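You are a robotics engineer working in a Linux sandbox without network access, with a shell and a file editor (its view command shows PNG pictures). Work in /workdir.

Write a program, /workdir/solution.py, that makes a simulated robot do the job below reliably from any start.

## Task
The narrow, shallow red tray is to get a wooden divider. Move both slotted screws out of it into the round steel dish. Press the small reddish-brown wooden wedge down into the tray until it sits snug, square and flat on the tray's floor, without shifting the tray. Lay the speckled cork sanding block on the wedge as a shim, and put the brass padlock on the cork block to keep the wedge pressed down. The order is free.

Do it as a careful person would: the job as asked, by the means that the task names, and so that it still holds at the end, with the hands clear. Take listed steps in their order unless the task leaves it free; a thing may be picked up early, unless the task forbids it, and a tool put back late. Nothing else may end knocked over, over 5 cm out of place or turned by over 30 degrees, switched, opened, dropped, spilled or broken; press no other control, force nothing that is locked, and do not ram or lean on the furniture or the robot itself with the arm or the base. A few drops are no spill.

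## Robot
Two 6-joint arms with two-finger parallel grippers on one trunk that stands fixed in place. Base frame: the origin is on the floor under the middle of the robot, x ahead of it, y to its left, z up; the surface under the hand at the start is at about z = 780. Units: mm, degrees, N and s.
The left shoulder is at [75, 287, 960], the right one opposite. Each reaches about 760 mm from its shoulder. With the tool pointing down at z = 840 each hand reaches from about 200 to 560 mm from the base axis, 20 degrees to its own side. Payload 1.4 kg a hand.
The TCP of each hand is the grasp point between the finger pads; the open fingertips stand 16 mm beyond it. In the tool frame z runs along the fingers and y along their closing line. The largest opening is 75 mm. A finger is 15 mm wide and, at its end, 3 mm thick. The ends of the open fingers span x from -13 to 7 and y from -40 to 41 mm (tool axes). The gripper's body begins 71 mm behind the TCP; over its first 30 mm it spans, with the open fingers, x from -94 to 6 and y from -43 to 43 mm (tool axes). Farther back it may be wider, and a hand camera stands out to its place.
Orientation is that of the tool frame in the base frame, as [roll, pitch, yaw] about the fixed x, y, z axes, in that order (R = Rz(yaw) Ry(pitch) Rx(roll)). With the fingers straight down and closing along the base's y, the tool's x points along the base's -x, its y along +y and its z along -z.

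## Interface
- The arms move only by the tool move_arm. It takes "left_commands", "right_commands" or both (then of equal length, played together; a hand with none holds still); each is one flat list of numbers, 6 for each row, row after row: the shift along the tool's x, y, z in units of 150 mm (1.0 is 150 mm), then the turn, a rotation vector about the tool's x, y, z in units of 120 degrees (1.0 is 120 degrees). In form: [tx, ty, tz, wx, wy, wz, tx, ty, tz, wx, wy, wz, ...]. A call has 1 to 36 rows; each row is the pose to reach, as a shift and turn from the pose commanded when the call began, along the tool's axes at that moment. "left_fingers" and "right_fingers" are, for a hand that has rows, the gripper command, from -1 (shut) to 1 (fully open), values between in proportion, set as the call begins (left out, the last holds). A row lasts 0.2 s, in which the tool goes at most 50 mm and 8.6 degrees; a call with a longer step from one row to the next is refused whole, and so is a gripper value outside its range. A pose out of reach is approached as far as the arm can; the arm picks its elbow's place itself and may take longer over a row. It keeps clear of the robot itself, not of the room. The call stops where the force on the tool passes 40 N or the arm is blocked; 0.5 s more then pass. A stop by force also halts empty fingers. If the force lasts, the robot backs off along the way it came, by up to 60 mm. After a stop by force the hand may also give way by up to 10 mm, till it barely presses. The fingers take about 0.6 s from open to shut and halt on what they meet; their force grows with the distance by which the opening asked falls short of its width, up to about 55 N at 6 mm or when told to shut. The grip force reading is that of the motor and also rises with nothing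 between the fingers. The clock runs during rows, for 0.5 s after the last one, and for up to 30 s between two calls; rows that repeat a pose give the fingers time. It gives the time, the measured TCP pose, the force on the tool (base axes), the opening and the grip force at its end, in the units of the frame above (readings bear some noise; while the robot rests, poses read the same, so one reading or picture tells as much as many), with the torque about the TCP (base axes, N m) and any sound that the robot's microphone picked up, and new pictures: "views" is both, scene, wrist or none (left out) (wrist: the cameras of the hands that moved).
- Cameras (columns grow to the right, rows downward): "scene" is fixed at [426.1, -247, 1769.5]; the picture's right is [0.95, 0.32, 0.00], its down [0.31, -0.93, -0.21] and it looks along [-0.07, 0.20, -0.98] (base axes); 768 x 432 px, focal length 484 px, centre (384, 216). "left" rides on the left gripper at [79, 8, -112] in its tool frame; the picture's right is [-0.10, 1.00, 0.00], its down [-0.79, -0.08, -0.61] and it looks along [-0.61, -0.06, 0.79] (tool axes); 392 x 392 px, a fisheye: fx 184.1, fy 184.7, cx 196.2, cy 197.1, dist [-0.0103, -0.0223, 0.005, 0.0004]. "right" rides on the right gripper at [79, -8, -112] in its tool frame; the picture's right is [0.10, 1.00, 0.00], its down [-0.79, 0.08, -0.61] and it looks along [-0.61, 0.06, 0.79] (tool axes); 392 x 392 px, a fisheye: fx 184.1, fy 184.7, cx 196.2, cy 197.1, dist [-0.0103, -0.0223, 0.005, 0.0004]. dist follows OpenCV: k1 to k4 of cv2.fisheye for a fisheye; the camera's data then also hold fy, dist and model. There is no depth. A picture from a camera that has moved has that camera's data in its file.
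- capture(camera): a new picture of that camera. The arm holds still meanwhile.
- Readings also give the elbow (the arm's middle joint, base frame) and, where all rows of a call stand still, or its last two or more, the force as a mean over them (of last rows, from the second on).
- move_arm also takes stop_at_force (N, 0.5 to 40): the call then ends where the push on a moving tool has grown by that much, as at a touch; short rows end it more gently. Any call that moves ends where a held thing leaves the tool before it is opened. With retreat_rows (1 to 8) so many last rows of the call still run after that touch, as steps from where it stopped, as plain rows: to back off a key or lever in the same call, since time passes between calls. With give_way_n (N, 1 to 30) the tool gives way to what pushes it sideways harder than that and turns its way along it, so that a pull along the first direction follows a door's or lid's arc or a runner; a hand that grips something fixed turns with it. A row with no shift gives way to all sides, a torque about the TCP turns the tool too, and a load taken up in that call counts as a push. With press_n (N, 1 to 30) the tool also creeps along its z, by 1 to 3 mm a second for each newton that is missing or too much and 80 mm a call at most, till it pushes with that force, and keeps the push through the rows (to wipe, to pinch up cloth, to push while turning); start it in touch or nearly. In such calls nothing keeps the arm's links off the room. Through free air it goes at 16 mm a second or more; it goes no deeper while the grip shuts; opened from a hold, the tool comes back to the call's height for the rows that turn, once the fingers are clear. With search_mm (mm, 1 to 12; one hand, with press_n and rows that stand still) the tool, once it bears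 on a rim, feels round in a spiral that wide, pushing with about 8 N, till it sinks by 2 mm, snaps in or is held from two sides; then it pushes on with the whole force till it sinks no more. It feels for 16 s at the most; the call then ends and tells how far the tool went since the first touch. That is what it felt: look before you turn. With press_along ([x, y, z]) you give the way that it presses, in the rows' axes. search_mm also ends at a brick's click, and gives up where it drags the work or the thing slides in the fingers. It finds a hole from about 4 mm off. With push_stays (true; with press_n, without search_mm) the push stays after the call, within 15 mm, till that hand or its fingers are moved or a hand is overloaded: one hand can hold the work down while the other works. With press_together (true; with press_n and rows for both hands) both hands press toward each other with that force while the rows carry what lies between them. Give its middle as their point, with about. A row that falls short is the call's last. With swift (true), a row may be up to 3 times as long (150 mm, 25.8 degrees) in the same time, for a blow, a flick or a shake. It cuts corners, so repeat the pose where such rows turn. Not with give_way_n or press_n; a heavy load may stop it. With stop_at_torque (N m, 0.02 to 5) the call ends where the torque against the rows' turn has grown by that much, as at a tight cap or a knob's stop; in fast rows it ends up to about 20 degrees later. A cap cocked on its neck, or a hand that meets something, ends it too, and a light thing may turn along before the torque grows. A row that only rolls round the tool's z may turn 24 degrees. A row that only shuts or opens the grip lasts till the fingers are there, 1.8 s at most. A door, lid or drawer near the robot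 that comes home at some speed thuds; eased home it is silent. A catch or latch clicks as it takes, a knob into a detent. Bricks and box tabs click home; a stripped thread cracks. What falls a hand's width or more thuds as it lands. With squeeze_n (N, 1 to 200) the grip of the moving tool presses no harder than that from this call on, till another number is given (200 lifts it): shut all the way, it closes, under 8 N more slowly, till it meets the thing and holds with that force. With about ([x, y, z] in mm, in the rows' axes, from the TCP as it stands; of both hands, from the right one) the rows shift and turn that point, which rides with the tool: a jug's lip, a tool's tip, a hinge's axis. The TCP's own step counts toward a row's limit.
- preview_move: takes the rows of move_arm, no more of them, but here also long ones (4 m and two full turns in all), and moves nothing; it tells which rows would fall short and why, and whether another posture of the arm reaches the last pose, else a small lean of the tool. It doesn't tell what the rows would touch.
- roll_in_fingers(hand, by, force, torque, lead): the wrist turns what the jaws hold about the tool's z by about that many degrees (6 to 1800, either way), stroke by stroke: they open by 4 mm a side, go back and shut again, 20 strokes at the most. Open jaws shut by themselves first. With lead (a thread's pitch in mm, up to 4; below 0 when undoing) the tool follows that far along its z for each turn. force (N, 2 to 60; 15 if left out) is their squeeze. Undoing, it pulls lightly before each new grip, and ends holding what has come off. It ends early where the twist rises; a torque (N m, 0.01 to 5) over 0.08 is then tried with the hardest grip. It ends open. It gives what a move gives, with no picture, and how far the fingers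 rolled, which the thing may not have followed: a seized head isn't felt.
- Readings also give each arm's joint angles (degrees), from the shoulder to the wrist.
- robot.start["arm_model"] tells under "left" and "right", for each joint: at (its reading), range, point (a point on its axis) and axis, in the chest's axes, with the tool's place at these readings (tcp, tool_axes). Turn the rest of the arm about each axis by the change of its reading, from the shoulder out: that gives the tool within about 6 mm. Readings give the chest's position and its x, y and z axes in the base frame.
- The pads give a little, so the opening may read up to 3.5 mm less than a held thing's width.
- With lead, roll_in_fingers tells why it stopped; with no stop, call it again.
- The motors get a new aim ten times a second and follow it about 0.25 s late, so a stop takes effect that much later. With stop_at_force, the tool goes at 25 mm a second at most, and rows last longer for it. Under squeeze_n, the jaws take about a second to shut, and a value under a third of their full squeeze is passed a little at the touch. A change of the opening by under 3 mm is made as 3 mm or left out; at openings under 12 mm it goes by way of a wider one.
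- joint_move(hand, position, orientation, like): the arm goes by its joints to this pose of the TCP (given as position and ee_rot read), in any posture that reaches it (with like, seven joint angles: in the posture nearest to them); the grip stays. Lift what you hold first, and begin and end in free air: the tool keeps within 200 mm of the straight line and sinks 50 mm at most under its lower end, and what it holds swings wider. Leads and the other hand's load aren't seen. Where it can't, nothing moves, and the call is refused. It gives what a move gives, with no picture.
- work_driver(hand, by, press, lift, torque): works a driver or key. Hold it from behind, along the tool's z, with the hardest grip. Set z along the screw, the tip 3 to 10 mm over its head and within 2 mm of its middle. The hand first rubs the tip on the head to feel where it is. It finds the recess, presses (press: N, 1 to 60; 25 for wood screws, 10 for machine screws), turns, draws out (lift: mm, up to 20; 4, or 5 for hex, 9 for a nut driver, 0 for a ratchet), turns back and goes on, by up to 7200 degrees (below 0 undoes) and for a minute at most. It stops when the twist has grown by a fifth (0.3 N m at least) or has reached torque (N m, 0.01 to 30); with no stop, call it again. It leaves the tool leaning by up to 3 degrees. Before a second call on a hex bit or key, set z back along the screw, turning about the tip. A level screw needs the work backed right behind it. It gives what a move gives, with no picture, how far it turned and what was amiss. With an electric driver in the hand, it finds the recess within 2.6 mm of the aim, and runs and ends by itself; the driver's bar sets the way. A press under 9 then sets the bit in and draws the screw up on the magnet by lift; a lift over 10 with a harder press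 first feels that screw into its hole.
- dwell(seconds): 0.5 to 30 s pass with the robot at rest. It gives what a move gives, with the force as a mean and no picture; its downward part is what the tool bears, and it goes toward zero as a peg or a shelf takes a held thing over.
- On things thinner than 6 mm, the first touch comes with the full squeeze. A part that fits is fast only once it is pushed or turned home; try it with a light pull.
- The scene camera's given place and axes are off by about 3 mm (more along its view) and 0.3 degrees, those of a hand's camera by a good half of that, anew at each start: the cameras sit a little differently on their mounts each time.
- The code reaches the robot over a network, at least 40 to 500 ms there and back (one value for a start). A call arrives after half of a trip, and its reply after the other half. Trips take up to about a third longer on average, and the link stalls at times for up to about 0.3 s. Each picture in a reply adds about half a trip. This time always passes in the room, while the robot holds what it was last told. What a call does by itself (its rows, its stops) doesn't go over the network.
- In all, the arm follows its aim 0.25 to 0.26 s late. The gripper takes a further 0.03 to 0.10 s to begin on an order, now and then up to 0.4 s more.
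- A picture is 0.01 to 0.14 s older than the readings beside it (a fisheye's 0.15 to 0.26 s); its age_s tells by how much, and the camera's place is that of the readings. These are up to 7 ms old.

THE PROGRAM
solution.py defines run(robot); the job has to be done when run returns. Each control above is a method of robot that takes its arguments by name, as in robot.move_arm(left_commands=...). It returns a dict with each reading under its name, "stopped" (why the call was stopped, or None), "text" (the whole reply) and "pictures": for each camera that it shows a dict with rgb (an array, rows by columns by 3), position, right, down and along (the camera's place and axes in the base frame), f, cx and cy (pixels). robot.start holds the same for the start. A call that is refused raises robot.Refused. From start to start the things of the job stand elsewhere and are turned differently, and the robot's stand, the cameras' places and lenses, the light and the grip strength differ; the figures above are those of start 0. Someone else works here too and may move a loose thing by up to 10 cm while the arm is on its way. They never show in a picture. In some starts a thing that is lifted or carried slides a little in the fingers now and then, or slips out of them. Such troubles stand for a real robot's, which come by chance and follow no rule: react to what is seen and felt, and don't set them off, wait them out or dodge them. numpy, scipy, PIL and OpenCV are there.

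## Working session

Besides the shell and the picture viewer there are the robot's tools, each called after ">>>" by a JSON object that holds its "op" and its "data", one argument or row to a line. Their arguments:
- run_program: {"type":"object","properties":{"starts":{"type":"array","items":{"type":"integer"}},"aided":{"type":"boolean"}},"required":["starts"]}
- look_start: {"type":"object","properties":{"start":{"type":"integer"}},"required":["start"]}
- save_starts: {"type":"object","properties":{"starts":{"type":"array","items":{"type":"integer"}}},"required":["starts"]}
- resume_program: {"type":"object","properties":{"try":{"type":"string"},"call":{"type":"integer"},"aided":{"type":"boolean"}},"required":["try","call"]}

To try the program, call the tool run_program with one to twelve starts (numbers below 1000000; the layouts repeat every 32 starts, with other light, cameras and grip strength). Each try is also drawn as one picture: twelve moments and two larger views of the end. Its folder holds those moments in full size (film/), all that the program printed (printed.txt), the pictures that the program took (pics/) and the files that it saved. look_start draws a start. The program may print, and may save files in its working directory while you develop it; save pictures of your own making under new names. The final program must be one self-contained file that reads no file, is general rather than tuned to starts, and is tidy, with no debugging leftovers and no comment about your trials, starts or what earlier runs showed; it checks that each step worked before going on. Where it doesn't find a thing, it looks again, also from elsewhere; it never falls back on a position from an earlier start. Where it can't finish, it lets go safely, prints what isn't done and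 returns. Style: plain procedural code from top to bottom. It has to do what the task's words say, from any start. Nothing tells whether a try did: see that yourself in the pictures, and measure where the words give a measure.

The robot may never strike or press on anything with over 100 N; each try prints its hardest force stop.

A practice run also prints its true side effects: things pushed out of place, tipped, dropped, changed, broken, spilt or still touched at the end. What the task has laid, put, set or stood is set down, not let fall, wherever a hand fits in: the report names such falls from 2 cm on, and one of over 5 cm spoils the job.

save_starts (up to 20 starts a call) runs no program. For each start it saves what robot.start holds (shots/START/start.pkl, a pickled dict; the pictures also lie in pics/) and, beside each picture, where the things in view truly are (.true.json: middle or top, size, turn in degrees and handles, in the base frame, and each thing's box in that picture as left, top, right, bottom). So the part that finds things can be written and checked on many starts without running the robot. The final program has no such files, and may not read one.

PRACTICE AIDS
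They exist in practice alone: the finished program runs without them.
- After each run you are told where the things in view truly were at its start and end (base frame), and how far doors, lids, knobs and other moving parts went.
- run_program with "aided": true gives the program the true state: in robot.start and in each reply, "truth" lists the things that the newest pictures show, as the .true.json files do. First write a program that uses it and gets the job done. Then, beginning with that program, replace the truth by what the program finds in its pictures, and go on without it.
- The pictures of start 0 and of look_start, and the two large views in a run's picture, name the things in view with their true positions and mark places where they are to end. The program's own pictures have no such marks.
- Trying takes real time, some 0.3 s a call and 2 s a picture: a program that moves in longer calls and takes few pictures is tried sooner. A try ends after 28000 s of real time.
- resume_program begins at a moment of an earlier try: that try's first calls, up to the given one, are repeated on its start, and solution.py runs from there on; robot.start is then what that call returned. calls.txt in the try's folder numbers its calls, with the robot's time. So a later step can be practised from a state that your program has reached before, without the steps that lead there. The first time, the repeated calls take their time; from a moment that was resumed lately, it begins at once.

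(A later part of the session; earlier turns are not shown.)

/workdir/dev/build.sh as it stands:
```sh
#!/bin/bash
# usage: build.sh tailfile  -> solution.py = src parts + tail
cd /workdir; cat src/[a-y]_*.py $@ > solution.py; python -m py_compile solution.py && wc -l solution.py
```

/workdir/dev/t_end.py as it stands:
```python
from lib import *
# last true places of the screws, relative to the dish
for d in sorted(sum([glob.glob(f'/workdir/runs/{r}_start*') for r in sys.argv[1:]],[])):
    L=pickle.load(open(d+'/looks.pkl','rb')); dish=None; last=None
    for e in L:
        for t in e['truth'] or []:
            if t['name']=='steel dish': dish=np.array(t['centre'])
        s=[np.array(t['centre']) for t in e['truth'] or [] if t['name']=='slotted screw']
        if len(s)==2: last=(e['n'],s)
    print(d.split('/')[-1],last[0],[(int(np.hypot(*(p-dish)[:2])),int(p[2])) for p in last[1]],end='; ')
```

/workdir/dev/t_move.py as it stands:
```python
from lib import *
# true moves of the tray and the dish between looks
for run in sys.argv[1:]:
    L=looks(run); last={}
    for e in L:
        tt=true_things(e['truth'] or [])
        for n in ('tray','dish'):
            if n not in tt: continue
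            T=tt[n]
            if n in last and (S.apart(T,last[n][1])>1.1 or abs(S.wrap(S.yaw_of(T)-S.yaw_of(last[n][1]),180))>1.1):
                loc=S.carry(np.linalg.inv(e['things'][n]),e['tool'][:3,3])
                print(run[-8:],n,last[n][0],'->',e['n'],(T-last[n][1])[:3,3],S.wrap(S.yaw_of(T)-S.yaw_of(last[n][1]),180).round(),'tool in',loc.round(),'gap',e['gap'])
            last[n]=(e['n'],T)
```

```bash
cd /workdir; cat src/j_job.py; cat dev/x_trace.py; cat dev/sm dev/lg
```

```text
# ---------------------------------------------------------------- the job

STACK = ("wedge", "cork", "padlock")


def is_placed(world, name):
    """Whether the map has the thing flat in its place."""
    things = world["things"]
    if name not in things or RESTS_ON[name] not in things or "wedge" not in things:
        return False
    frame = things[name]
    place = min((place for place, _ in places_for(world, name)), key=lambda place: abs(wrap(yaw_of(place) - yaw_of(frame))))
    miss = change_between(place, frame)
    trace(world, "check", name=name, miss=miss)
    return apart(place, frame) < 10 and abs(miss[2]) < 3.5 and tilt_of(frame) < 5 and (name != "wedge" or abs(miss[5]) < 5)


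def transfer(world, name, aside=False):
    """One attempt to take a thing to its place. Gives points near which it has to be sought if it got lost."""
    plan = plan_transfer(world, name, aside)
    if plan is None and name != "screw":
        view_of(world, name, BENCH + 135)
        plan = plan_transfer(world, name, aside)
    if plan is None:
        raise RuntimeError(f"the {name} can't be gripped where it lies")
    arm, start = plan["arm"], world["things"][name]
    outcome = take(world, plan)
    if outcome == "held":
        outcome = put(world, plan)
        unsure = outcome == "no place"
        if unsure:
            plan["spot"] = plan["origin"]
            outcome = put(world, plan)
        if outcome == "dropped":
            give_up_hold(world, plan)
        if unsure:
            view_of(world, GOES_TO[name], BENCH + 135)
    elif outcome != "moved":
        world["failed grips"].append(start @ plan["grip"])
        if outcome == "lost":
            world["mistakes"].append((name, start))
    trace(world, "outcome", name=name, outcome=outcome)
    if outcome == "placed" and name == "screw" and plan["spot"] is not None:
        return [plan["spot"][:3, 3]]
    if outcome in ("lost", "dropped"):
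        end = true_tool(arm)
        return list(np.linspace(end[:3, 3], start[:3, 3], int(apart(start, end) / 120 + 1.5)))
    return []


def find_containers(world):
    survey(world)
    for name in ("tray", "dish"):
        if name not in world["things"]:
            find(world, name)


def clear_tray(world):
    """Moves screws into the dish until no more are found."""
    for _ in range(10):
        screws = find_screws(world)
        if not screws:
            return
        world["things"]["screw"], world["other screws"] = screws[0], screws[1:]
        world["trail"] = transfer(world, "screw") + world["trail"]
        world["things"].pop("screw", None)
        world["other screws"] = []
    if len(world["in dish"]) < 2:
        raise RuntimeError("a screw can't be got into the dish")


def build_stack(world):
    """Does the lowest step of the stack that isn't done, again and again, and checks it all at the end."""
    checked, presses = False, 0
    for _ in range(24):
        name = next((name for name in STACK if not is_placed(world, name)), None)
        if name != "wedge" and not world["pressed"] and presses < 3 and not is_covered(world, "wedge"):
            world["pressed"], presses = press_wedge(world), presses + 1
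        elif name is None and checked:
            return
        elif name is None:
            sight(world, view_of(world, "cork", BENCH + 140), "padlock")
            checked = True
        elif name not in world["things"]:
            find(world, name)
        else:
            top = (is_covered(world, name) + [name])[0]
            world["pressed"] &= top != "wedge"
            checked = False
            trail = transfer(world, top, aside=top != name)
            if trail:
                find(world, top, trail)


def let_go(world):
    """Lowers what a hand still holds until it rests, opens that hand, and takes both arms away."""
    for arm in world["arms"].values():
        if arm["held"]:
            height = underside(arm["held"], true_tool(arm) @ arm["in_hand"]) - BENCH
            rise(world, arm, -height, touching=True, stop_at_force=15)
            set_fingers(world, arm, arm["gap"] + 11)
            arm["held"] = None
            rise(world, arm, 50)
    park(world)


def report(world):
    steps = {"both screws in the dish": len(world["in dish"]) >= 2,
             "the wedge square and flat in the tray": is_placed(world, "wedge"),
             "the wedge pressed down": world["pressed"],
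             "the cork block on the wedge": is_placed(world, "cork"),
             "the padlock on the cork block": is_placed(world, "padlock")}
    missing = [step for step, done in steps.items() if not done]
    print("Not done: " + "; ".join(missing) + "." if missing else "The job is done.")


def run(robot):
    world = new_world(robot)
    try:
        find_containers(world)
        clear_tray(world)
        build_stack(world)
    except Exception as trouble:
        trace(world, "error")
        print("Stopped:", trouble)
    let_go(world)
    report(world)


import pickle, traceback
np.set_printoptions(precision=1, suppress=True, linewidth=200)
_N = {'red screw tray': 'tray', 'steel dish': 'dish', 'wood offcut': 'wedge', 'sanding block': 'cork', 'padlock': 'padlock'}
_L = {"n": 0, "truth": None, "log": None, "t": 0, "looks": [], "pic": 0}
def _p(*a):
    print(f"{_L['n']:3d} {_L['t']:5.1f}", *a, file=_L["log"], flush=True)
def _true():
    o = {}
    for t in _L["truth"] or []:
        if t['name'] in _N:
            n = _N[t['name']]; T = pose(t['centre'], t['yaw'])
            o[n] = (T @ pose([0, -13.5, 0.5]) if n == 'padlock' else T, t['tilt'])
    return o
def _f(T): return f"{T[:3,3]} yaw {yaw_of(T):.1f} tilt {tilt_of(T):.1f}"
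def trace(world, kind, **d):
    if kind == "fit":
        r = d["result"]; chi = r["change"] @ np.linalg.solve(d["prior"] + 1e-6 * np.eye(len(d["prior"])), r["change"])
        _p("    fit", f"chi {chi:.0f}", r["change"][:6], " ".join(f"{n[:3]}{m[0]:.2f}/{m[1]}" for n, m in r["met"].items()))
    elif kind == "look":
        a = d["arm"]; v = d["view"]; tt = _true()
        errs = " ".join(f"{n[:3]}{np.r_[(v['seen'][n]-tt[n][0])[:3,3], wrap(yaw_of(v['seen'][n])-yaw_of(tt[n][0]), YAW_RANGE[n])]}" for n in v["seen"] if n in tt)
        _p("   look", _L["pic"], a["hand"][0], true_tool(a)[:3, 3], "gap", a["gap"], "F", a["force"], errs)
        _L["looks"].append(dict(n=_L["n"], pic=_L["pic"], hand=a["hand"], pose=v["pose"], seen=dict(v["seen"]), things=dict(world["things"]), tool=true_tool(a), gap=a["gap"], mount=a["mount"], held=a["held"], in_hand=a.get("in_hand"), lens={k: v[k] for k in ("dist", "focal", "centre")}, jpg=cv2.imencode(".png", v["rgb"].astype(np.uint8))[1], truth=_L["truth"]))
    elif kind == "miss": _p("  miss", d["what"], d["miss"], f"elbow {d['arm']['joints'][2]:.0f}")
    elif kind == "plan":
        P = d["plan"]; T = world["things"][d["name"]]
        if "arm" in P: G = T @ P["grip"]; _p("PLAN", d["name"], f"{P['cost']:.1f}", _f(T), P["arm"]["hand"], f"lean {180-tilt_of(G):.0f} cant {np.degrees(np.arcsin(G[2,1])):.0f}", P["width"], None if P["spot"] is None else _f(P["spot"]))
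        else: _p("PLAN none", d["name"], _f(T))
    elif kind == "spot": _p(" spot", d["name"], f"{d['score']:.2f}", d["frame"] is not None and _f(d["frame"]))
    elif kind == "screws": _p(" screws", [f"{s:.2f} {_f(T)}" for s, T in d["found"] if s > .45], [t['centre'] for t in _L["truth"] or [] if t['name'] == 'slotted screw'])
    elif kind == "turns": pass
    elif kind == "screw": _p("   screw", f"{d['score']:.2f}", d["frame"][:3, 3])
    elif kind == "error": traceback.print_exc(file=_L["log"])
    elif kind == "grip": _p(" GRIP gap", d["arm"]["gap"])
    elif kind == "press": _p(" PRESS", d["force"], true_tool(d["arm"])[:3, 3], f"lean {180-tilt_of(true_tool(d['arm'])):.0f}", d["arm"]["force"], *[_f(T[0]) for n, T in _true().items() if n == "tray" and not d["force"]])
    elif kind == "placed": _p(" PLACED", d["name"], d["name"] in world["things"] and _f(world["things"][d["name"]]), list(d["view"]["seen"]))
    else: _p(kind.upper(), {k: (np.round(v, 2) if isinstance(v, (float, np.ndarray)) else v) for k, v in d.items() if k not in ("view", "arm")})
class _Robot:
    def __init__(s, r): s.r = r; s.start = r.start; s.Refused = r.Refused
    def __getattr__(s, name):
        def call(**k):
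            rep = getattr(s.r, name)(**k); _L["n"] += 1; _L["t"] = rep.get("t", _L["t"])
            if rep.get("pictures"): _L["pic"] += 1; _L["truth"] = rep.get("truth")
            rep.pop("truth", None)
            if rep.get("stopped"): _p("STOPPED", rep["stopped"])
            for key in rep:
                if "sound" in key and rep[key]: _p("SOUND", key, rep[key])
            return rep
        return call
_run = run
def run(robot):
    _L["log"] = open("log.txt", "w")
    try: _run(_Robot(robot))
    except Exception: traceback.print_exc(file=_L["log"]); print(traceback.format_exc()[-600:])
    _p("END"); _L["log"].close(); pickle.dump(_L["looks"], open("looks.pkl", "wb")); print("calls", _L["n"], "t", _L["t"])
#!/bin/bash
# one-line summary of each start of a run
for d in /workdir/runs/$1_start*; do echo -n "${d##*_start}: "; awk '/OUTCOME/{gsub(/[{}:,\x27]/,""); o=$5" "$7; if($7=="placed") printf "%s ", substr($5,1,3); else printf "[%s %s@%s] ", substr($5,1,3),$7,$1} /PLAN/{if($NF!="None") printf "(via) "} /STOPPED/{printf "STOP@%s ",$1} /SOUND/{printf "SOUND@%s ",$1} /Error/{printf "ERROR "} END{print ""}' $d/log.txt; done
#!/bin/bash
# lg run_start [pattern] [from] [to]
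f=$(ls -d /workdir/runs/$1 | head -1)/log.txt
awk -v a=${3:-0} -v b=${4:-9999} '($1+0>=a && $1+0<=b) || $1 !~ /^[0-9]+$/' $f | grep -E "${2:-PLAN|OUTCOME|STOP|SOUND|PRESS|GRIP|CHECK|spot|Error|File}" | sed -E 's/^ *([0-9]+) +[0-9.]+ /\1 /; s/  +/ /g; s/\[ /[/g; s/ \]/]/g; s/ tilt 0.0//g; s/array//g'"; s/'//g" | cut -c1-${W:-170}
```

```bash
cd /workdir; dev/build.sh dev/x_trace.py
```

```text
1844 solution.py
```

>>> {"op": "run_program", "data": {
  "starts": [53,58,64,65,66,67,68,69,70,71],
  "aided": true
}}

```text
start 53: the program ran to its end; ended at 277 s after 104 calls; force stops 0; side effects: none; picture: runs/031_start53/film.png
truly, at the start (base frame, mm): slotted screw middle [595.0, -34.0, 791.0], turned 157.0 degrees; steel dish middle [541.0, 126.0, 790.0], turned 173.0 degrees; slotted screw middle [554.0, -16.0, 791.0], turned 157.0 degrees; wood offcut middle [418.0, -83.0, 789.0], turned -178.0 degrees; screw tray top [577.0, -26.0, 784.0], turned 157.0 degrees; sanding block middle [435.0, -175.0, 795.0], turned -159.0 degrees; padlock middle [424.0, 0.0, 787.0], turned 36.0 degrees; stay nut middle [520.0, 128.0, 788.0], turned 173.0 degrees; stay nut middle [549.0, 106.0, 788.0], turned -162.0 degrees; stay nut middle [554.0, 143.0, 788.0], turned -137.0 degrees; red screw tray middle [577.0, -26.0, 786.0], turned 157.0 degrees; middle bench drawer middle [490.0, 110.0, 650.0], slid to 0.0 (shut 0.0, open 328.0)
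truly, at the end (base frame, mm): slotted screw middle [547.0, 129.0, 787.0], turned -143.0 degrees; steel dish middle [541.0, 126.0, 790.0], turned 173.0 degrees; wood offcut middle [580.0, -26.0, 793.0], turned -113.0 degrees; screw tray top [578.0, -26.0, 784.0], turned 157.0 degrees; sanding block middle [587.0, -23.0, 817.0], turned -158.0 degrees; padlock middle [575.0, -25.0, 839.0], turned 67.0 degrees; right bench drawer middle [490.0, -384.0, 650.0], slid to 0.0 (shut 0.0, open 328.0); left bench drawer middle [491.0, 603.0, 650.0], slid to 0.0 (shut 0.0, open 328.0)
truly, parts that move: middle bench drawer slides from 0 (shut) to 328 (open) mm: 0 at the start, 0 to 0 on the way, 0 at the end; left bench drawer slides from 0 (shut) to 328 (open) mm: 0 at the start, 0 to 0 on the way, 0 at the end; right bench drawer slides from 0 (shut) to 328 (open) mm: 0 at the start, 0 to 0 on the way, 0 at the end; near latch rod of the blue locker door slides from 0 (shut) to 16 (open) mm: 0 at the start, 0 to 0 on the way, 0 at the end; latch spindle of the blue locker door turns from 0 (shut) to 60 (open) degrees: 0 at the start, 0 to 0 on the way, 0 at the end
The job is done.
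calls 104 t 277.3

start 58: the program ran to its end; ended at 285 s after 103 calls; force stops 0; side effects: none; picture: runs/031_start58/film.png
truly, at the start (base frame, mm): steel dish middle [530.0, 113.0, 790.0], turned -9.0 degrees; wood offcut middle [365.0, -59.0, 789.0], turned -152.0 degrees; screw tray top [578.0, -100.0, 784.0], turned 127.0 degrees; sanding block middle [542.0, -292.0, 795.0], turned -95.0 degrees; padlock middle [449.0, 236.0, 787.0], turned -163.0 degrees; stay nut middle [517.0, 96.0, 788.0], turned 41.0 degrees; stay nut middle [522.0, 132.0, 788.0], turned 16.0 degrees; red screw tray middle [578.0, -100.0, 786.0], turned 127.0 degrees; stay nut middle [551.0, 110.0, 788.0], turned -9.0 degrees; middle bench drawer middle [490.0, 110.0, 650.0], slid to 0.0 (shut 0.0, open 328.0); right bench drawer middle [490.0, -384.0, 650.0], slid to 0.0 (shut 0.0, open 328.0); hardwood block middle [690.0, -335.0, 805.0], turned -177.0 degrees
truly, at the end (base frame, mm): steel dish middle [530.0, 113.0, 790.0], turned -9.0 degrees; wood offcut middle [576.0, -102.0, 793.0], turned -144.0 degrees; screw tray top [577.0, -101.0, 784.0], turned 127.0 degrees; sanding block middle [576.0, -103.0, 817.0], turned -142.0 degrees; padlock middle [578.0, -101.0, 839.0], turned -53.0 degrees; right bench drawer middle [490.0, -384.0, 650.0], slid to 0.0 (shut 0.0, open 328.0); left bench drawer middle [491.0, 603.0, 650.0], slid to 0.0 (shut 0.0, open 328.0)
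truly, parts that move: middle bench drawer slides from 0 (shut) to 328 (open) mm: 0 at the start, 0 to 0 on the way, 0 at the end; right bench drawer slides from 0 (shut) to 328 (open) mm: 0 at the start, 0 to 0 on the way, 0 at the end; left bench drawer slides from 0 (shut) to 328 (open) mm: 0 at the start, 0 to 0 on the way, 0 at the end; near latch rod of the blue locker door slides from 0 (shut) to 16 (open) mm: 0 at the start, 0 to 0 on the way, 0 at the end
The job is done.
calls 103 t 284.9

start 64: the program ran to its end; ended at 259 s after 88 calls; force stops 0; side effects: none; picture: runs/031_start64/film.png
truly, at the start (base frame, mm): steel dish middle [474.0, 86.0, 790.0], turned 159.0 degrees; wood offcut middle [329.0, -1.0, 789.0], turned 147.0 degrees; screw tray top [526.0, -88.0, 784.0], turned 5.0 degrees; sanding block middle [486.0, -318.0, 795.0], turned -129.0 degrees; padlock middle [320.0, -90.0, 787.0], turned -148.0 degrees; stay nut middle [454.0, 93.0, 788.0], turned 159.0 degrees; stay nut middle [477.0, 65.0, 788.0], turned -176.0 degrees; stay nut middle [490.0, 99.0, 788.0], turned -151.0 degrees; red screw tray middle [526.0, -88.0, 786.0], turned 5.0 degrees; middle bench drawer middle [440.0, 60.0, 650.0], slid to 0.0 (shut 0.0, open 328.0)
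truly, at the end (base frame, mm): steel dish middle [474.0, 86.0, 790.0], turned 159.0 degrees; wood offcut middle [526.0, -88.0, 793.0], turned 96.0 degrees; screw tray top [526.0, -88.0, 784.0], turned 5.0 degrees; sanding block middle [526.0, -89.0, 817.0], turned -172.0 degrees; padlock middle [515.0, -91.0, 839.0], turned 97.0 degrees; right bench drawer middle [440.0, -434.0, 650.0], slid to 0.0 (shut 0.0, open 328.0); left bench drawer middle [441.0, 553.0, 650.0], slid to 0.0 (shut 0.0, open 328.0); punch middle [660.0, -485.0, 791.0], turned -3.0 degrees; hardwood block middle [640.0, -385.0, 805.0], turned -177.0 degrees; stay nut middle [454.0, 93.0, 788.0], turned 159.0 degrees
truly, parts that move: middle bench drawer slides from 0 (shut) to 328 (open) mm: 0 at the start, 0 to 0 on the way, 0 at the end; left bench drawer slides from 0 (shut) to 328 (open) mm: 0 at the start, 0 to 0 on the way, 0 at the end; right bench drawer slides from 0 (shut) to 328 (open) mm: 0 at the start, 0 to 0 on the way, 0 at the end; near latch rod of the blue locker door slides from 0 (shut) to 16 (open) mm: 0 at the start, 0 to 0 on the way, 0 at the end
The job is done.
calls 88 t 258.7

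start 65: the program ran to its end; ended at 482 s after 166 calls; force stops 0; side effects: none; picture: runs/031_start65/film.png
truly, at the start (base frame, mm): slotted screw middle [648.0, -74.0, 791.0], turned 170.0 degrees; steel dish middle [624.0, 72.0, 790.0], turned -156.0 degrees; wood offcut middle [467.0, -75.0, 789.0], turned 134.0 degrees; screw tray top [628.0, -70.0, 784.0], turned 170.0 degrees; sanding block middle [487.0, -209.0, 795.0], turned 101.0 degrees; padlock middle [433.0, 111.0, 787.0], turned -7.0 degrees; red screw tray middle [628.0, -70.0, 786.0], turned 170.0 degrees; stay nut middle [605.0, 63.0, 788.0], turned -156.0 degrees; stay nut middle [626.0, 93.0, 788.0], turned -106.0 degrees
truly, at the end (base frame, mm): slotted screw middle [620.0, 78.0, 788.0], turned 32.0 degrees; steel dish middle [624.0, 72.0, 790.0], turned -156.0 degrees; wood offcut middle [632.0, -67.0, 793.0], turned 82.0 degrees; screw tray top [629.0, -69.0, 784.0], turned 170.0 degrees; sanding block middle [633.0, -64.0, 817.0], turned 20.0 degrees; padlock middle [635.0, -65.0, 839.0], turned -70.0 degrees; right bench drawer middle [540.0, -434.0, 650.0], slid to 0.0 (shut 0.0, open 328.0)
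truly, parts that move: right bench drawer slides from 0 (shut) to 328 (open) mm: 0 at the start, 0 to 0 on the way, 0 at the end; middle bench drawer slides from 0 (shut) to 328 (open) mm: 0 at the start, 0 to 0 on the way, 0 at the end; near latch rod of the blue locker door slides from 0 (shut) to 16 (open) mm: 0 at the start, 0 to 0 on the way, 0 at the end; latch spindle of the blue locker door turns from 0 (shut) to 60 (open) degrees: 0 at the start, 0 to 0 on the way, 0 at the end
The job is done.
calls 166 t 482.2

start 66: the program ran to its end; ended at 308 s after 102 calls; force stops 0; side effects: none; picture: runs/031_start66/film.png
truly, at the start (base frame, mm): slotted screw middle [586.0, 16.0, 791.0], turned 162.0 degrees; steel dish middle [475.0, 258.0, 790.0], turned 13.0 degrees; slotted screw middle [543.0, 29.0, 791.0], turned 162.0 degrees; wood offcut middle [536.0, -109.0, 789.0], turned -11.0 degrees; screw tray top [567.0, 22.0, 784.0], turned 162.0 degrees; sanding block middle [534.0, -249.0, 795.0], turned 80.0 degrees; padlock middle [378.0, 94.0, 787.0], turned -24.0 degrees; stay nut middle [469.0, 238.0, 788.0], turned 63.0 degrees; stay nut middle [461.0, 273.0, 788.0], turned 38.0 degrees; stay nut middle [496.0, 262.0, 788.0], turned 13.0 degrees; red screw tray middle [567.0, 22.0, 786.0], turned 162.0 degrees; middle bench drawer middle [490.0, 110.0, 650.0], slid to 0.0 (shut 0.0, open 328.0)
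truly, at the end (base frame, mm): steel dish middle [475.0, 258.0, 790.0], turned 13.0 degrees; slotted screw middle [485.0, 256.0, 791.0], turned -147.0 degrees; wood offcut middle [569.0, 26.0, 793.0], turned 74.0 degrees; screw tray top [568.0, 23.0, 784.0], turned 162.0 degrees; sanding block middle [571.0, 28.0, 817.0], turned 26.0 degrees; padlock middle [559.0, 26.0, 839.0], turned 72.0 degrees; stay nut middle [461.0, 273.0, 788.0], turned 38.0 degrees; stay nut middle [469.0, 238.0, 788.0], turned 63.0 degrees; stay nut middle [496.0, 262.0, 788.0], turned 13.0 degrees; right bench drawer middle [490.0, -384.0, 650.0], slid to 0.0 (shut 0.0, open 328.0); left bench drawer middle [491.0, 603.0, 650.0], slid to 0.0 (shut 0.0, open 328.0)
truly, parts that move: middle bench drawer slides from 0 (shut) to 328 (open) mm: 0 at the start, 0 to 0 on the way, 0 at the end; left bench drawer slides from 0 (shut) to 328 (open) mm: 0 at the start, 0 to 0 on the way, 0 at the end; right bench drawer slides from 0 (shut) to 328 (open) mm: 0 at the start, 0 to 0 on the way, 0 at the end; near latch rod of the blue locker door slides from 0 (shut) to 16 (open) mm: 0 at the start, 0 to 0 on the way, 0 at the end; latch spindle of the blue locker door turns from 0 (shut) to 60 (open) degrees: 0 at the start, 0 to 0 on the way, 0 at the end
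The job is done.
calls 102 t 307.8

start 67: the program ran to its end; ended at 205 s after 76 calls; force stops 0; side effects: none; picture: runs/031_start67/film.png
truly, at the start (base frame, mm): slotted screw middle [507.0, -127.0, 791.0], turned 17.0 degrees; steel dish middle [479.0, 55.0, 790.0], turned -174.0 degrees; slotted screw middle [550.0, -114.0, 791.0], turned 17.0 degrees; wood offcut middle [314.0, -205.0, 789.0], turned 88.0 degrees; screw tray top [526.0, -121.0, 784.0], turned 17.0 degrees; sanding block middle [418.0, -268.0, 795.0], turned 35.0 degrees; padlock middle [363.0, -24.0, 787.0], turned -142.0 degrees; stay nut middle [458.0, 53.0, 788.0], turned -174.0 degrees; stay nut middle [492.0, 38.0, 788.0], turned -149.0 degrees; stay nut middle [487.0, 74.0, 788.0], turned -124.0 degrees; red screw tray middle [526.0, -121.0, 786.0], turned 17.0 degrees; middle bench drawer middle [440.0, 10.0, 650.0], slid to 0.0 (shut 0.0, open 328.0); hardwood block middle [640.0, -435.0, 805.0], turned -177.0 degrees
truly, at the end (base frame, mm): slotted screw middle [467.0, 63.0, 788.0], turned 53.0 degrees; steel dish middle [479.0, 55.0, 790.0], turned -174.0 degrees; wood offcut middle [524.0, -122.0, 793.0], turned 107.0 degrees; screw tray top [526.0, -121.0, 784.0], turned 17.0 degrees; sanding block middle [521.0, -124.0, 817.0], turned 16.0 degrees; padlock middle [516.0, -125.0, 839.0], turned 108.0 degrees; right bench drawer middle [440.0, -484.0, 650.0], slid to 0.0 (shut 0.0, open 328.0); left bench drawer middle [441.0, 503.0, 650.0], slid to 0.0 (shut 0.0, open 328.0); hardwood block middle [640.0, -435.0, 805.0], turned -177.0 degrees; punch middle [660.0, -535.0, 791.0], turned -3.0 degrees
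truly, parts that move: middle bench drawer slides from 0 (shut) to 328 (open) mm: 0 at the start, 0 to 0 on the way, 0 at the end; left bench drawer slides from 0 (shut) to 328 (open) mm: 0 at the start, 0 to 0 on the way, 0 at the end; right bench drawer slides from 0 (shut) to 328 (open) mm: 0 at the start, 0 to 0 on the way, 0 at the end; near latch rod of the blue locker door slides from 0 (shut) to 16 (open) mm: 0 at the start, 0 to 0 on the way, 0 at the end; latch spindle of the blue locker door turns from 0 (shut) to 60 (open) degrees: 0 at the start, 0 to 0 on the way, 0 at the end
The job is done.
calls 76 t 204.6

start 68: the program ran to its end; ended at 364 s after 112 calls; force stops 0; side effects: none; picture: runs/031_start68/film.png
truly, at the start (base frame, mm): steel dish middle [578.0, 251.0, 790.0], turned 179.0 degrees; wood offcut middle [458.0, -61.0, 789.0], turned 154.0 degrees; screw tray top [625.0, 14.0, 784.0], turned 163.0 degrees; sanding block middle [625.0, -156.0, 795.0], turned 27.0 degrees; padlock middle [458.0, 254.0, 787.0], turned -73.0 degrees; stay nut middle [557.0, 251.0, 788.0], turned 179.0 degrees; stay nut middle [588.0, 232.0, 788.0], turned -156.0 degrees; stay nut middle [589.0, 269.0, 788.0], turned -131.0 degrees; red screw tray middle [625.0, 14.0, 786.0], turned 163.0 degrees; middle bench drawer middle [540.0, 160.0, 650.0], slid to 0.0 (shut 0.0, open 328.0); narrow cupboard door middle [355.0, -808.0, 748.0], turned to 86.0 degrees (shut 0.0, open 88.0)
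truly, at the end (base frame, mm): steel dish middle [578.0, 251.0, 790.0], turned 179.0 degrees; wood offcut middle [632.0, 12.0, 793.0], turned 74.0 degrees; screw tray top [627.0, 13.0, 784.0], turned 163.0 degrees; sanding block middle [636.0, 14.0, 817.0], turned 27.0 degrees; padlock middle [634.0, 10.0, 839.0], turned -106.0 degrees; stay nut middle [557.0, 251.0, 788.0], turned 179.0 degrees; stay nut middle [589.0, 269.0, 788.0], turned -131.0 degrees; stay nut middle [588.0, 232.0, 788.0], turned -156.0 degrees
truly, parts that move: middle bench drawer slides from 0 (shut) to 328 (open) mm: 0 at the start, 0 to 0 on the way, 0 at the end; narrow cupboard door turns from 0 (shut) to 88 (open) degrees: 86 at the start, 86 to 86 on the way, 86 at the end; near latch rod of the blue locker door slides from 0 (shut) to 16 (open) mm: 0 at the start, 0 to 0 on the way, 0 at the end; right bench drawer slides from 0 (shut) to 328 (open) mm: 0 at the start, 0 to 0 on the way, 0 at the end; latch spindle of the blue locker door turns from 0 (shut) to 60 (open) degrees: 0 at the start, 0 to 0 on the way, 0 at the end; left bench drawer slides from 0 (shut) to 328 (open) mm: 0 at the start, 0 to 0 on the way, 0 at the end
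The job is done.
calls 112 t 363.6

start 69: the program ran to its end; ended at 222 s after 77 calls; force stops 0; side effects: none; picture: runs/031_start69/film.png
truly, at the start (base frame, mm): steel dish middle [483.0, 117.0, 790.0], turned 10.0 degrees; wood offcut middle [515.0, -4.0, 789.0], turned -11.0 degrees; screw tray top [519.0, -147.0, 784.0], turned -143.0 degrees; sanding block middle [404.0, -281.0, 795.0], turned 7.0 degrees; padlock middle [322.0, -10.0, 787.0], turned 88.0 degrees; stay nut middle [469.0, 133.0, 788.0], turned 35.0 degrees; stay nut middle [476.0, 97.0, 788.0], turned 60.0 degrees; red screw tray middle [519.0, -147.0, 786.0], turned -143.0 degrees; stay nut middle [504.0, 121.0, 788.0], turned 10.0 degrees; middle bench drawer middle [440.0, 60.0, 650.0], slid to 0.0 (shut 0.0, open 328.0); hardwood block middle [640.0, -385.0, 805.0], turned -177.0 degrees; right bench drawer middle [440.0, -434.0, 650.0], slid to 0.0 (shut 0.0, open 328.0); punch middle [660.0, -485.0, 791.0], turned -3.0 degrees
truly, at the end (base frame, mm): steel dish middle [483.0, 117.0, 790.0], turned 10.0 degrees; wood offcut middle [514.0, -148.0, 793.0], turned -51.0 degrees; screw tray top [519.0, -147.0, 784.0], turned -143.0 degrees; sanding block middle [515.0, -147.0, 817.0], turned 38.0 degrees; padlock middle [509.0, -152.0, 839.0], turned 127.0 degrees; right bench drawer middle [440.0, -434.0, 650.0], slid to 0.0 (shut 0.0, open 328.0); left bench drawer middle [441.0, 553.0, 650.0], slid to 0.0 (shut 0.0, open 328.0); stay nut middle [469.0, 133.0, 788.0], turned 35.0 degrees; punch middle [660.0, -485.0, 791.0], turned -3.0 degrees; hardwood block middle [640.0, -385.0, 805.0], turned -177.0 degrees; red screw tray middle [519.0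, -147.0, 786.0], turned -143.0 degrees; stay nut middle [504.0, 121.0, 788.0], turned 10.0 degrees
truly, parts that move: middle bench drawer slides from 0 (shut) to 328 (open) mm: 0 at the start, 0 to 0 on the way, 0 at the end; right bench drawer slides from 0 (shut) to 328 (open) mm: 0 at the start, 0 to 0 on the way, 0 at the end; left bench drawer slides from 0 (shut) to 328 (open) mm: 0 at the start, 0 to 0 on the way, 0 at the end; near latch rod of the blue locker door slides from 0 (shut) to 16 (open) mm: 0 at the start, 0 to 0 on the way, 0 at the end
The job is done.
calls 77 t 221.4

start 70: the program ran to its end; ended at 257 s after 83 calls; force stops 0; side effects: none; picture: runs/031_start70/film.png
truly, at the start (base frame, mm): slotted screw middle [512.0, -66.0, 791.0], turned -5.0 degrees; steel dish middle [532.0, 65.0, 790.0], turned -6.0 degrees; slotted screw middle [557.0, -70.0, 791.0], turned -5.0 degrees; wood offcut middle [417.0, 5.0, 789.0], turned -94.0 degrees; screw tray top [532.0, -68.0, 784.0], turned -5.0 degrees; sanding block middle [496.0, -217.0, 795.0], turned -74.0 degrees; padlock middle [381.0, 92.0, 787.0], turned 40.0 degrees; red screw tray middle [532.0, -68.0, 786.0], turned -5.0 degrees; stay nut middle [523.0, 84.0, 788.0], turned 19.0 degrees; stay nut middle [520.0, 48.0, 788.0], turned 44.0 degrees; stay nut middle [553.0, 62.0, 788.0], turned -6.0 degrees; middle bench drawer middle [440.0, 60.0, 650.0], slid to 0.0 (shut 0.0, open 328.0)
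truly, at the end (base frame, mm): slotted screw middle [525.0, 65.0, 791.0], turned 7.0 degrees; steel dish middle [532.0, 65.0, 790.0], turned -6.0 degrees; slotted screw middle [534.0, 60.0, 791.0], turned -5.0 degrees; wood offcut middle [528.0, -68.0, 793.0], turned -93.0 degrees; screw tray top [533.0, -68.0, 784.0], turned -5.0 degrees; sanding block middle [530.0, -70.0, 817.0], turned -6.0 degrees; padlock middle [535.0, -69.0, 839.0], turned -95.0 degrees; right bench drawer middle [440.0, -434.0, 650.0], slid to 0.0 (shut 0.0, open 328.0); left bench drawer middle [441.0, 553.0, 650.0], slid to 0.0 (shut 0.0, open 328.0); punch middle [660.0, -485.0, 791.0], turned -3.0 degrees; hardwood block middle [640.0, -385.0, 805.0], turned -177.0 degrees
truly, parts that move: middle bench drawer slides from 0 (shut) to 328 (open) mm: 0 at the start, 0 to 0 on the way, 0 at the end; left bench drawer slides from 0 (shut) to 328 (open) mm: 0 at the start, 0 to 0 on the way, 0 at the end; right bench drawer slides from 0 (shut) to 328 (open) mm: 0 at the start, 0 to 0 on the way, 0 at the end; near latch rod of the blue locker door slides from 0 (shut) to 16 (open) mm: 0 at the start, 0 to 0 on the way, 0 at the end; latch spindle of the blue locker door turns from 0 (shut) to 60 (open) degrees: 0 at the start, 0 to 0 on the way, 0 at the end
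The job is done.
calls 83 t 256.5

start 71: the program ran to its end; ended at 244 s after 85 calls; force stops 0; side effects: none; picture: runs/031_start71/film.png
truly, at the start (base frame, mm): slotted screw middle [500.0, -105.0, 791.0], turned 150.0 degrees; steel dish middle [414.0, 57.0, 790.0], turned -173.0 degrees; slotted screw middle [461.0, -83.0, 791.0], turned 150.0 degrees; wood offcut middle [358.0, -201.0, 789.0], turned 164.0 degrees; screw tray top [483.0, -95.0, 784.0], turned 150.0 degrees; sanding block middle [398.0, -317.0, 795.0], turned 49.0 degrees; padlock middle [263.0, -119.0, 787.0], turned 2.0 degrees; stay nut middle [393.0, 54.0, 788.0], turned -173.0 degrees; stay nut middle [427.0, 40.0, 788.0], turned -148.0 degrees; stay nut middle [422.0, 76.0, 788.0], turned -123.0 degrees; red screw tray middle [483.0, -95.0, 786.0], turned 150.0 degrees; middle bench drawer middle [390.0, 10.0, 650.0], slid to 0.0 (shut 0.0, open 328.0); hardwood block middle [590.0, -435.0, 805.0], turned -177.0 degrees; right bench drawer middle [390.0, -483.0, 650.0], slid to 0.0 (shut 0.0, open 328.0); punch middle [610.0, -535.0, 791.0], turned -3.0 degrees; near latch rod of the blue locker door middle [612.0, 212.0, 793.0], slid to 0.0 (shut 0.0, open 16.0)
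truly, at the end (base frame, mm): slotted screw middle [416.0, 65.0, 791.0], turned 164.0 degrees; steel dish middle [414.0, 57.0, 790.0], turned -173.0 degrees; wood offcut middle [493.0, -88.0, 793.0], turned 58.0 degrees; screw tray top [488.0, -88.0, 784.0], turned 147.0 degrees; sanding block middle [497.0, -81.0, 817.0], turned 57.0 degrees; padlock middle [487.0, -81.0, 839.0], turned 42.0 degrees; right bench drawer middle [390.0, -483.0, 650.0], slid to 0.0 (shut 0.0, open 328.0); hardwood block middle [590.0, -435.0, 805.0], turned -177.0 degrees; left bench drawer middle [391.0, 503.0, 650.0], slid to 0.0 (shut 0.0, open 328.0); punch middle [610.0, -535.0, 791.0], turned -3.0 degrees; stay nut middle [422.0, 76.0, 788.0], turned -123.0 degrees; blue lock cover middle [660.0, 525.0, 798.0], turned -88.0 degrees
truly, parts that move: middle bench drawer slides from 0 (shut) to 328 (open) mm: 0 at the start, 0 to 0 on the way, 0 at the end; right bench drawer slides from 0 (shut) to 328 (open) mm: 0 at the start, 0 to 0 on the way, 0 at the end; near latch rod of the blue locker door slides from 0 (shut) to 16 (open) mm: 0 at the start, 0 to 0 on the way, 0 at the end; left bench drawer slides from 0 (shut) to 328 (open) mm: 0 at the start, 0 to 0 on the way, 0 at the end
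The job is done.
calls 85 t 243.7
```

```bash
cd /workdir/dev; ./sm 031; python t_end.py 031; python t_move.py ../runs/031_*
```

```text
53: scr scr wed STOP@60 [cor dropped@63] cor pad 
58: scr scr STOP@35 [wed dropped@38] wed cor (via) pad pad 
64: [scr lost@7] scr scr wed cor pad 
65: scr (via) scr scr wed cor pad (via) pad cor pad 
66: scr scr (via) wed [wed moved@46] wed cor pad 
67: scr scr wed cor pad 
68: scr scr (via) wed wed cor STOP@91 [pad dropped@95] pad 
69: scr scr wed cor pad 
70: scr scr wed cor pad 
71: scr scr wed cor STOP@68 [pad dropped@71] pad 
031_start53 104 [(6, 787), (6, 787)]; 031_start58 102 [(5, 788), (7, 788)]; 031_start64 87 [(5, 787), (9, 788)]; 031_start65 164 [(7, 788), (19, 787)]; 031_start66 102 [(9, 787), (10, 791)]; 031_start67 76 [(14, 788), (9, 788)]; 031_start68 111 [(7, 788), (3, 787)]; 031_start69 76 [(8, 790), (14, 787)]; 031_start70 83 [(7, 791), (5, 791)]; 031_start71 85 [(8, 791), (9, 787)]; _start68 tray 19 -> 21 [ 1. -1.  0.] 0.0 tool in [-9. -2. 38.] gap 8.6
_start71 tray 53 -> 54 [5. 7. 0.] -3.0 tool in [79. 17. 66.] gap 60.8
```

```bash
cd /workdir/dev; W=220 ./lg 031_start71 . 46 60; grep -n "" ../runs/031_start71/calls.txt | sed -n 50,57p | cut -c1-300
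```

```text
46 PRESS 1 [470.2 -95.1 822.7] lean 10 [-4.9 -2.6 -1.4]
47 fit chi 2 [-0.2 0.1 -0.4 -0.1 0.1 0.1] tra1.00/42 dis1.00/24 wed0.88/32
47 look 38 r [469.3 -95.3 842.3] gap 0.0 F [0.9 0.5 -1.9] tra[-9.3 3.4 0. 0.] dis[-10.1 1.4 0. -0.1] wed[-8.9 3.2 -0.7 0.]
48 fit chi 1 [0.1 0.1 0.1 -0. -0. 0.1] tra1.00/47 dis1.00/24 wed0.89/38
48 look 39 r [468.2 -95.7 860.8] gap 74.9 F [-0.1 -0.3 -3.] tra[-9.4 3.2 -0. 0.] dis[-10. 1.4 0. -0.] wed[-9. 3.4 -0.7 0.1]
48 PRESS 0 [468.2 -95.7 860.8] lean 9 [-0.1 -0.3 -3.] [483. -95. 786.] yaw 150.0
48 CHECK {name: wedge, miss: ([0.4, -2.9, -0.7, -0.9, -1.1, 1.1])}
48 CHECK {name: cork, miss: ([-85.5, -220.7, -22. , -0. , -0. , 3.8])}
48 PLAN cork 0.4 [388. -314.5 795.] yaw 48.8 right lean 10 cant -0 62 None
49 fit chi 2 [-0.8 -0.5 0.6 0.3 -0.2 -0.1] tra0.96/25 cor0.71/32 wed0.92/21 pad0.96/24
49 fit chi 2 [-0.8 -0.5 0.6 0.3 -0.2 -0.1] tra0.96/25 cor0.71/32 wed0.92/21 pad0.96/24
49 look 40 r [386.8 -314.8 869.5] gap 74.9 F [1.8 0.6 -0.2] tra[-9.5 3.3 0. 0.] cor[-9.8 2.3 -0. -0.1] wed[-9.2 3.3 -0.9 0.1] pad[-11.9 2.6 0. 1.3]
49 miss take cork 60 [-0.6 0.6 1.4 0.3 -0.3 -0.] elbow 95
49 miss take cork 29 [-0.6 0.6 32.4 0.3 -0.3 -0.] elbow 95
50 fit chi 1 [0.1 -0. 0.2 0. -0. -0.1] tra1.00/14 cor0.63/32 wed1.00/9 pad0.96/24
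50 fit chi 1 [0.1 -0. 0.2 0. -0. -0.1] tra1.00/14 cor0.63/32 wed1.00/9 pad0.96/24
50 look 41 r [387.6 -315.3 837.6] gap 74.9 F [-0.2 -0.2 2.5] tra[-9.6 3.3 0. 0.] cor[-9.9 2.2 -0. -0.1] wed[-9.2 3.3 -0.9 0.1] pad[-11.8 2.6 0. 1.2]
50 miss take cork 29 [0.2 0.2 0.5 0.3 -0.1 -0.2] elbow 99
50 miss take cork 0 [0.2 0.2 29.5 0.3 -0.1 -0.2] elbow 99
51 fit chi 1 [0. 0.4 0.3 -0.1 -0. 0.] cor0.70/27 pad0.92/24
51 fit chi 1 [0. 0.4 0.3 -0.1 -0. 0.] cor0.70/27 pad0.92/24
51 look 42 r [388. -314.6 807.9] gap 74.9 F [-2.8 -0.6 2.2] cor[-10. 2.1 -0. -0.1] pad[-11.7 2.6 0. 1.2]
51 miss take cork 0 [0.6 1.1 -0.2 -0.2 0.1 0.2] elbow 101
52 GRIP gap 61.6
53 fit chi 0 [-0. -0. -0. -0. -0. 0.] cor0.18/20 pad0.83/24
53 fit chi 0 [-0. -0. -0. -0. -0. 0.] cor0.18/20 pad0.83/24
53 fit chi 0 [-0. -0. -0. -0. -0. 0.] cor0.18/20 pad0.83/24
53 fit chi 0 [-0. -0. -0. -0. -0. 0.] pad0.83/24
53 look 43 r [386.5 -314.2 826.1] gap 60.8 F [0.2 0. -2.6] pad[-11.7 2.6 0. 1.1]
54 SLID {score: np.float32(0.21850732), best: np.float32(0.66230637), change: ([-3. , -6.1, -3.2, -10.1, 5.9, -0.3])}
54 fit chi 10 [-0.7 -2.4 -0.1 0. 0.3 -1.1] tra0.41/31 dis1.00/8 cor0.54/21 wed0.36/35
54 fit chi 20 [-0.8 -3.4 0.1 -0.2 0.1 -1.] tra0.56/27 dis0.88/8 cor0.58/21 wed0.87/37
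54 fit chi 10 [0.3 -0.7 0.2 -0.2 -0.1 -0.3] tra1.00/26 dis1.00/8 cor0.58/21 wed0.82/38
54 fit chi 9 [0.3 -0.7 0.3 -0.2 -0.1 -0.3] tra1.00/26 dis1.00/8 cor0.72/21 wed0.82/38
54 look 44 r [402.6 -55.8 852.2] gap 60.8 F [-4.9 -4. -0.7] tra[-10.1 3.5 -0. -0.2] dis[-10.5 1.3 0. -0.1] cor[-15.4 -0.6 12.7 -2.6] wed[-10. 3.1 -0.9 -0.6]
55 fit chi 3 [0.1 0.6 -1.2 0.2 -0.2 0.] tra1.00/36 dis1.00/18 cor0.78/21
55 fit chi 3 [0.1 0.6 -1.2 0.2 -0.2 0.] tra1.00/36 dis1.00/18 cor0.78/21
55 look 45 r [485.1 -81.6 857.3] gap 60.8 F [-6.7 -2.5 -0.9] tra[-10.9 4.9 0. -0.3] dis[-10.5 1.1 -0. 0.4] cor[-14.5 -0.5 8.7 -2.]
55 miss put cork 25 [1.1 -0.7 -4.2 1.3 -0.8 0.2] elbow 58
55 miss put cork 12 [1.1 -0.7 8.8 1.3 -0.8 0.2] elbow 58
56 fit chi 1 [-0.2 0.5 -0.1 -0. -0.1 0.] tra0.96/25 dis1.00/18 cor0.76/21
56 fit chi 1 [-0.2 0.5 -0.1 -0. -0.1 0.] tra0.96/25 dis1.00/18 cor0.76/21
56 look 46 r [484. -81.1 850.7] gap 60.8 F [-4.5 -2.6 0.5] tra[-11. 5.3 0. -0.2] dis[-10.4 1. -0. -0.4] cor[-14.5 1. 8.1 -2.3]
56 miss put cork 12 [0.4 -0.1 2.1 -0.4 -0.3 -0.1] elbow 58
57 fit chi 2 [0.1 0.2 0.4 -0. -0. -0.] tra0.96/27 dis1.00/18 cor0.78/21
57 fit chi 2 [0.1 0.2 0.4 -0. -0. -0.] tra0.96/27 dis1.00/18 cor0.78/21
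57 look 47 r [485.9 -80. 848.3] gap 60.8 F [-0.5 -0.1 5.5] tra[-11.1 5.7 -0. -0.1] dis[-10.4 0.9 -0. -0.3] cor[-14.4 1.1 7.4 -2.2]
57 miss put cork down [2.4 0.8 11.4 -0.4 -0.7 -0.] elbow 58
58 SLID {score: np.float32(0.6161385), best: np.float32(0.8315902), change: ([1.5, 0.4, -3.7, -1.9, 1.3, 1.1])}
58 fit chi 2 [-0.1 0.4 0.4 0.1 -0.1 -0.] tra1.00/31 dis1.00/18 cor0.80/22
58 fit chi 2 [-0.1 0.4 0.4 0.1 -0.1 -0.] tra1.00/31 dis1.00/18 cor0.80/22
58 look 48 r [487.1 -78.3 844.7] gap 60.8 F [0.7 0.2 5.4] tra[-11.1 5.7 -0. -0.1] dis[-10.4 0.9 -0. -0.2] cor[-12.2 2.4 2.7 -0.5]
58 miss put cork down [6.1 3.4 3.7 -1.6 0.6 1.7] elbow 59
59 fit chi 1 [0.1 0.2 0.1 -0. -0.1 -0.] tra0.97/30 dis1.00/18 cor0.85/22
59 fit chi 1 [0.1 0.2 0.1 -0. -0.1 -0.] tra0.97/30 dis1.00/18 cor0.85/22
59 look 49 r [487. -78.2 844.1] gap 60.8 F [-1.4 -0.3 5.4] tra[-11.2 5.8 -0. -0.2] dis[-10.3 0.9 -0. -0.1] cor[-12.2 3.5 2.8 -0.4]
59 miss put cork down [6.2 3.5 2.8 -1.7 1. 1.8] elbow 59
60 fit chi 2 [-0. 0.2 0.4 0.1 -0. -0.] tra0.97/30 dis1.00/18 cor0.85/22
60 look 50 r [487.4 -78.1 843.5] gap 60.8 F [-0. 0.5 7.3] tra[-11.1 5.9 -0. -0.2] dis[-10.3 0.8 -0. -0.] cor[-11.9 3.7 2. -0.3]
50:50 142.8 s move_arm
51:51 145.4 s move_arm
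52:52 147.5 s move_arm
53:53 150.2 s move_arm
54:54 155.6 s move_arm
55:55 159.0 s move_arm
56:56 161.0 s move_arm
57:57 163.0 s move_arm
```

```bash
cd /workdir/dev; W=200 ./lg 031_start65 "PLAN|OUTCOME|STOP|SOUND|PRESS|GRIP|CHECK|spot|Error|File|PLACED|AGAIN" 60 170
```

```text
62 PLACED screw False [tray, dish, cork, wedge]
62 OUTCOME {name: screw, outcome: placed}
65 CHECK {name: wedge, miss: ([-164.3, -5.8, -4. , -0. , 0. , 54.2])}
65 PLAN wedge 9.5 [463.1 -85.7 789.] yaw 134.2 right lean 43 cant -0 45.5 None
69 GRIP gap 44.3
79 PLACED wedge [626.2 -80.1 792.2] yaw 82.0 tilt 0.7 [tray, dish, wedge]
79 OUTCOME {name: wedge, outcome: placed}
79 CHECK {name: wedge, miss: ([-2.3, -0.3, -0.8, -0.1, -0.7, 2.7])}
79 CHECK {name: cork, miss: ([-140.3, -140.8, -22. , -0. , -0. , 6.6])}
83 PRESS 5 [615.2 -80.9 817.2] lean 38 [-4.7 -1.5 5.]
84 PRESS 11 [613.8 -81. 814.4] lean 38 [-1.7 -0.3 10.6]
85 PRESS 1 [617.5 -80.2 819.4] lean 38 [-1.6 -0.4 0.3]
87 PRESS 0 [616.3 -80.8 857.2] lean 38 [-1.9 -1. -3.] [628. -69. 786.] yaw 170.0
87 CHECK {name: wedge, miss: ([-1.1, -0.5, -0.6, 0.1, -0.7, 2.5])}
87 CHECK {name: cork, miss: ([-140.8, -141.1, -22. , -0. , -0. , 6.2])}
87 PLAN cork 7.2 [485.2 -220.3 795.] yaw 100.9 right lean 39 cant -0 62 None
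91 GRIP gap 61.6
102 PLACED cork [630. -78.7 817.8] yaw 18.2 tilt 0.8 [tray, dish, cork]
102 OUTCOME {name: cork, outcome: placed}
102 CHECK {name: wedge, miss: ([-1. , -0.8, -0.6, 0.2, -0.7, 2.5])}
102 CHECK {name: cork, miss: ([5.2, 0.3, 0.8, -0.4, 0.8, -0.9])}
102 CHECK {name: padlock, miss: ([-194.6, 177.8, -52. , -0. , -0. , 3.4])}
102 PLAN padlock 5.9 [428.9 92. 787.5] yaw -7.4 right lean 39 cant -0 40 None
106 GRIP gap 39.4
115 PLACED padlock [620.1 -81.2 840.3] yaw -70.6 tilt 0.5 [tray, dish, cork, padlock]
115 OUTCOME {name: padlock, outcome: placed}
115 CHECK {name: wedge, miss: ([-1.1, -0.8, -0.6, 0.2, -0.7, 2.2])}
115 CHECK {name: cork, miss: ([10.9, 1.8, 0.9, -0.6, 0.6, -0.9])}
115 PLAN padlock 15.8 [620.1 -81.2 840.3] yaw -70.6 tilt 0.5 right lean 39 cant 0 40 [500. -20. 787.5] yaw -60.0
120 GRIP gap 39.2
128 PLACED padlock [498.9 -20.5 788.3] yaw -60.5 tilt 2.6 [tray, dish, cork, padlock]
128 OUTCOME {name: padlock, outcome: placed}
128 CHECK {name: wedge, miss: ([-1.7, -0.9, -0.6, 0.2, -0.6, 2.4])}
128 CHECK {name: cork, miss: ([10.9, 1.7, 0.8, -0.4, 0.5, -0.7])}
128 PLAN cork 6.8 [636.1 -77.1 817.8] yaw 18.8 tilt 0.7 right lean 42 cant -0 62 None
134 GRIP gap 61.6
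145 PLACED cork [627. -76.2 817.6] yaw 20.6 tilt 1.3 [tray, dish, cork]
145 OUTCOME {name: cork, outcome: placed}
145 CHECK {name: wedge, miss: ([1.2, 0.3, -0.5, 0.2, -0.6, 2.1])}
145 CHECK {name: cork, miss: ([1. , 2.2, 0.7, -0.5, 1.2, 0.9])}
145 CHECK {name: padlock, miss: ([-121.1, 60.2, -51.2, 1.3, -2.4, -6.1])}
145 PLAN padlock 6.4 [499.1 -22.2 788.3] yaw -61.3 tilt 2.7 right lean 42 cant -0 40 None
149 GRIP gap 39.2
164 PLACED padlock [620.3 -80.7 840.2] yaw -70.3 tilt 0.2 [tray, dish, cork, padlock]
164 OUTCOME {name: padlock, outcome: placed}
164 CHECK {name: wedge, miss: ([0.9, 0.7, -0.5, 0.2, -0.6, 2.])}
164 CHECK {name: cork, miss: ([3.3, 2.9, 0.6, -0.7, 1. , 1.2])}
164 CHECK {name: padlock, miss: ([0.9, 0.2, 0.7, 0.1, 0.2, -0.2])}
165 CHECK {name: wedge, miss: ([0.8, 0.7, -0.5, 0.2, -0.6, 2.1])}
165 CHECK {name: cork, miss: ([3.1, 2.9, 0.6, -0.8, 1. , 1.1])}
165 CHECK {name: padlock, miss: ([0.3, 0. , 0.7, 0.3, -0.7, -0.2])}
166 CHECK {name: wedge, miss: ([0.8, 0.7, -0.5, 0.2, -0.6, 2.1])}
166 CHECK {name: cork, miss: ([3.1, 2.9, 0.6, -0.8, 1. , 1.1])}
166 CHECK {name: padlock, miss: ([0.3, 0. , 0.7, 0.3, -0.7, -0.2])}
```

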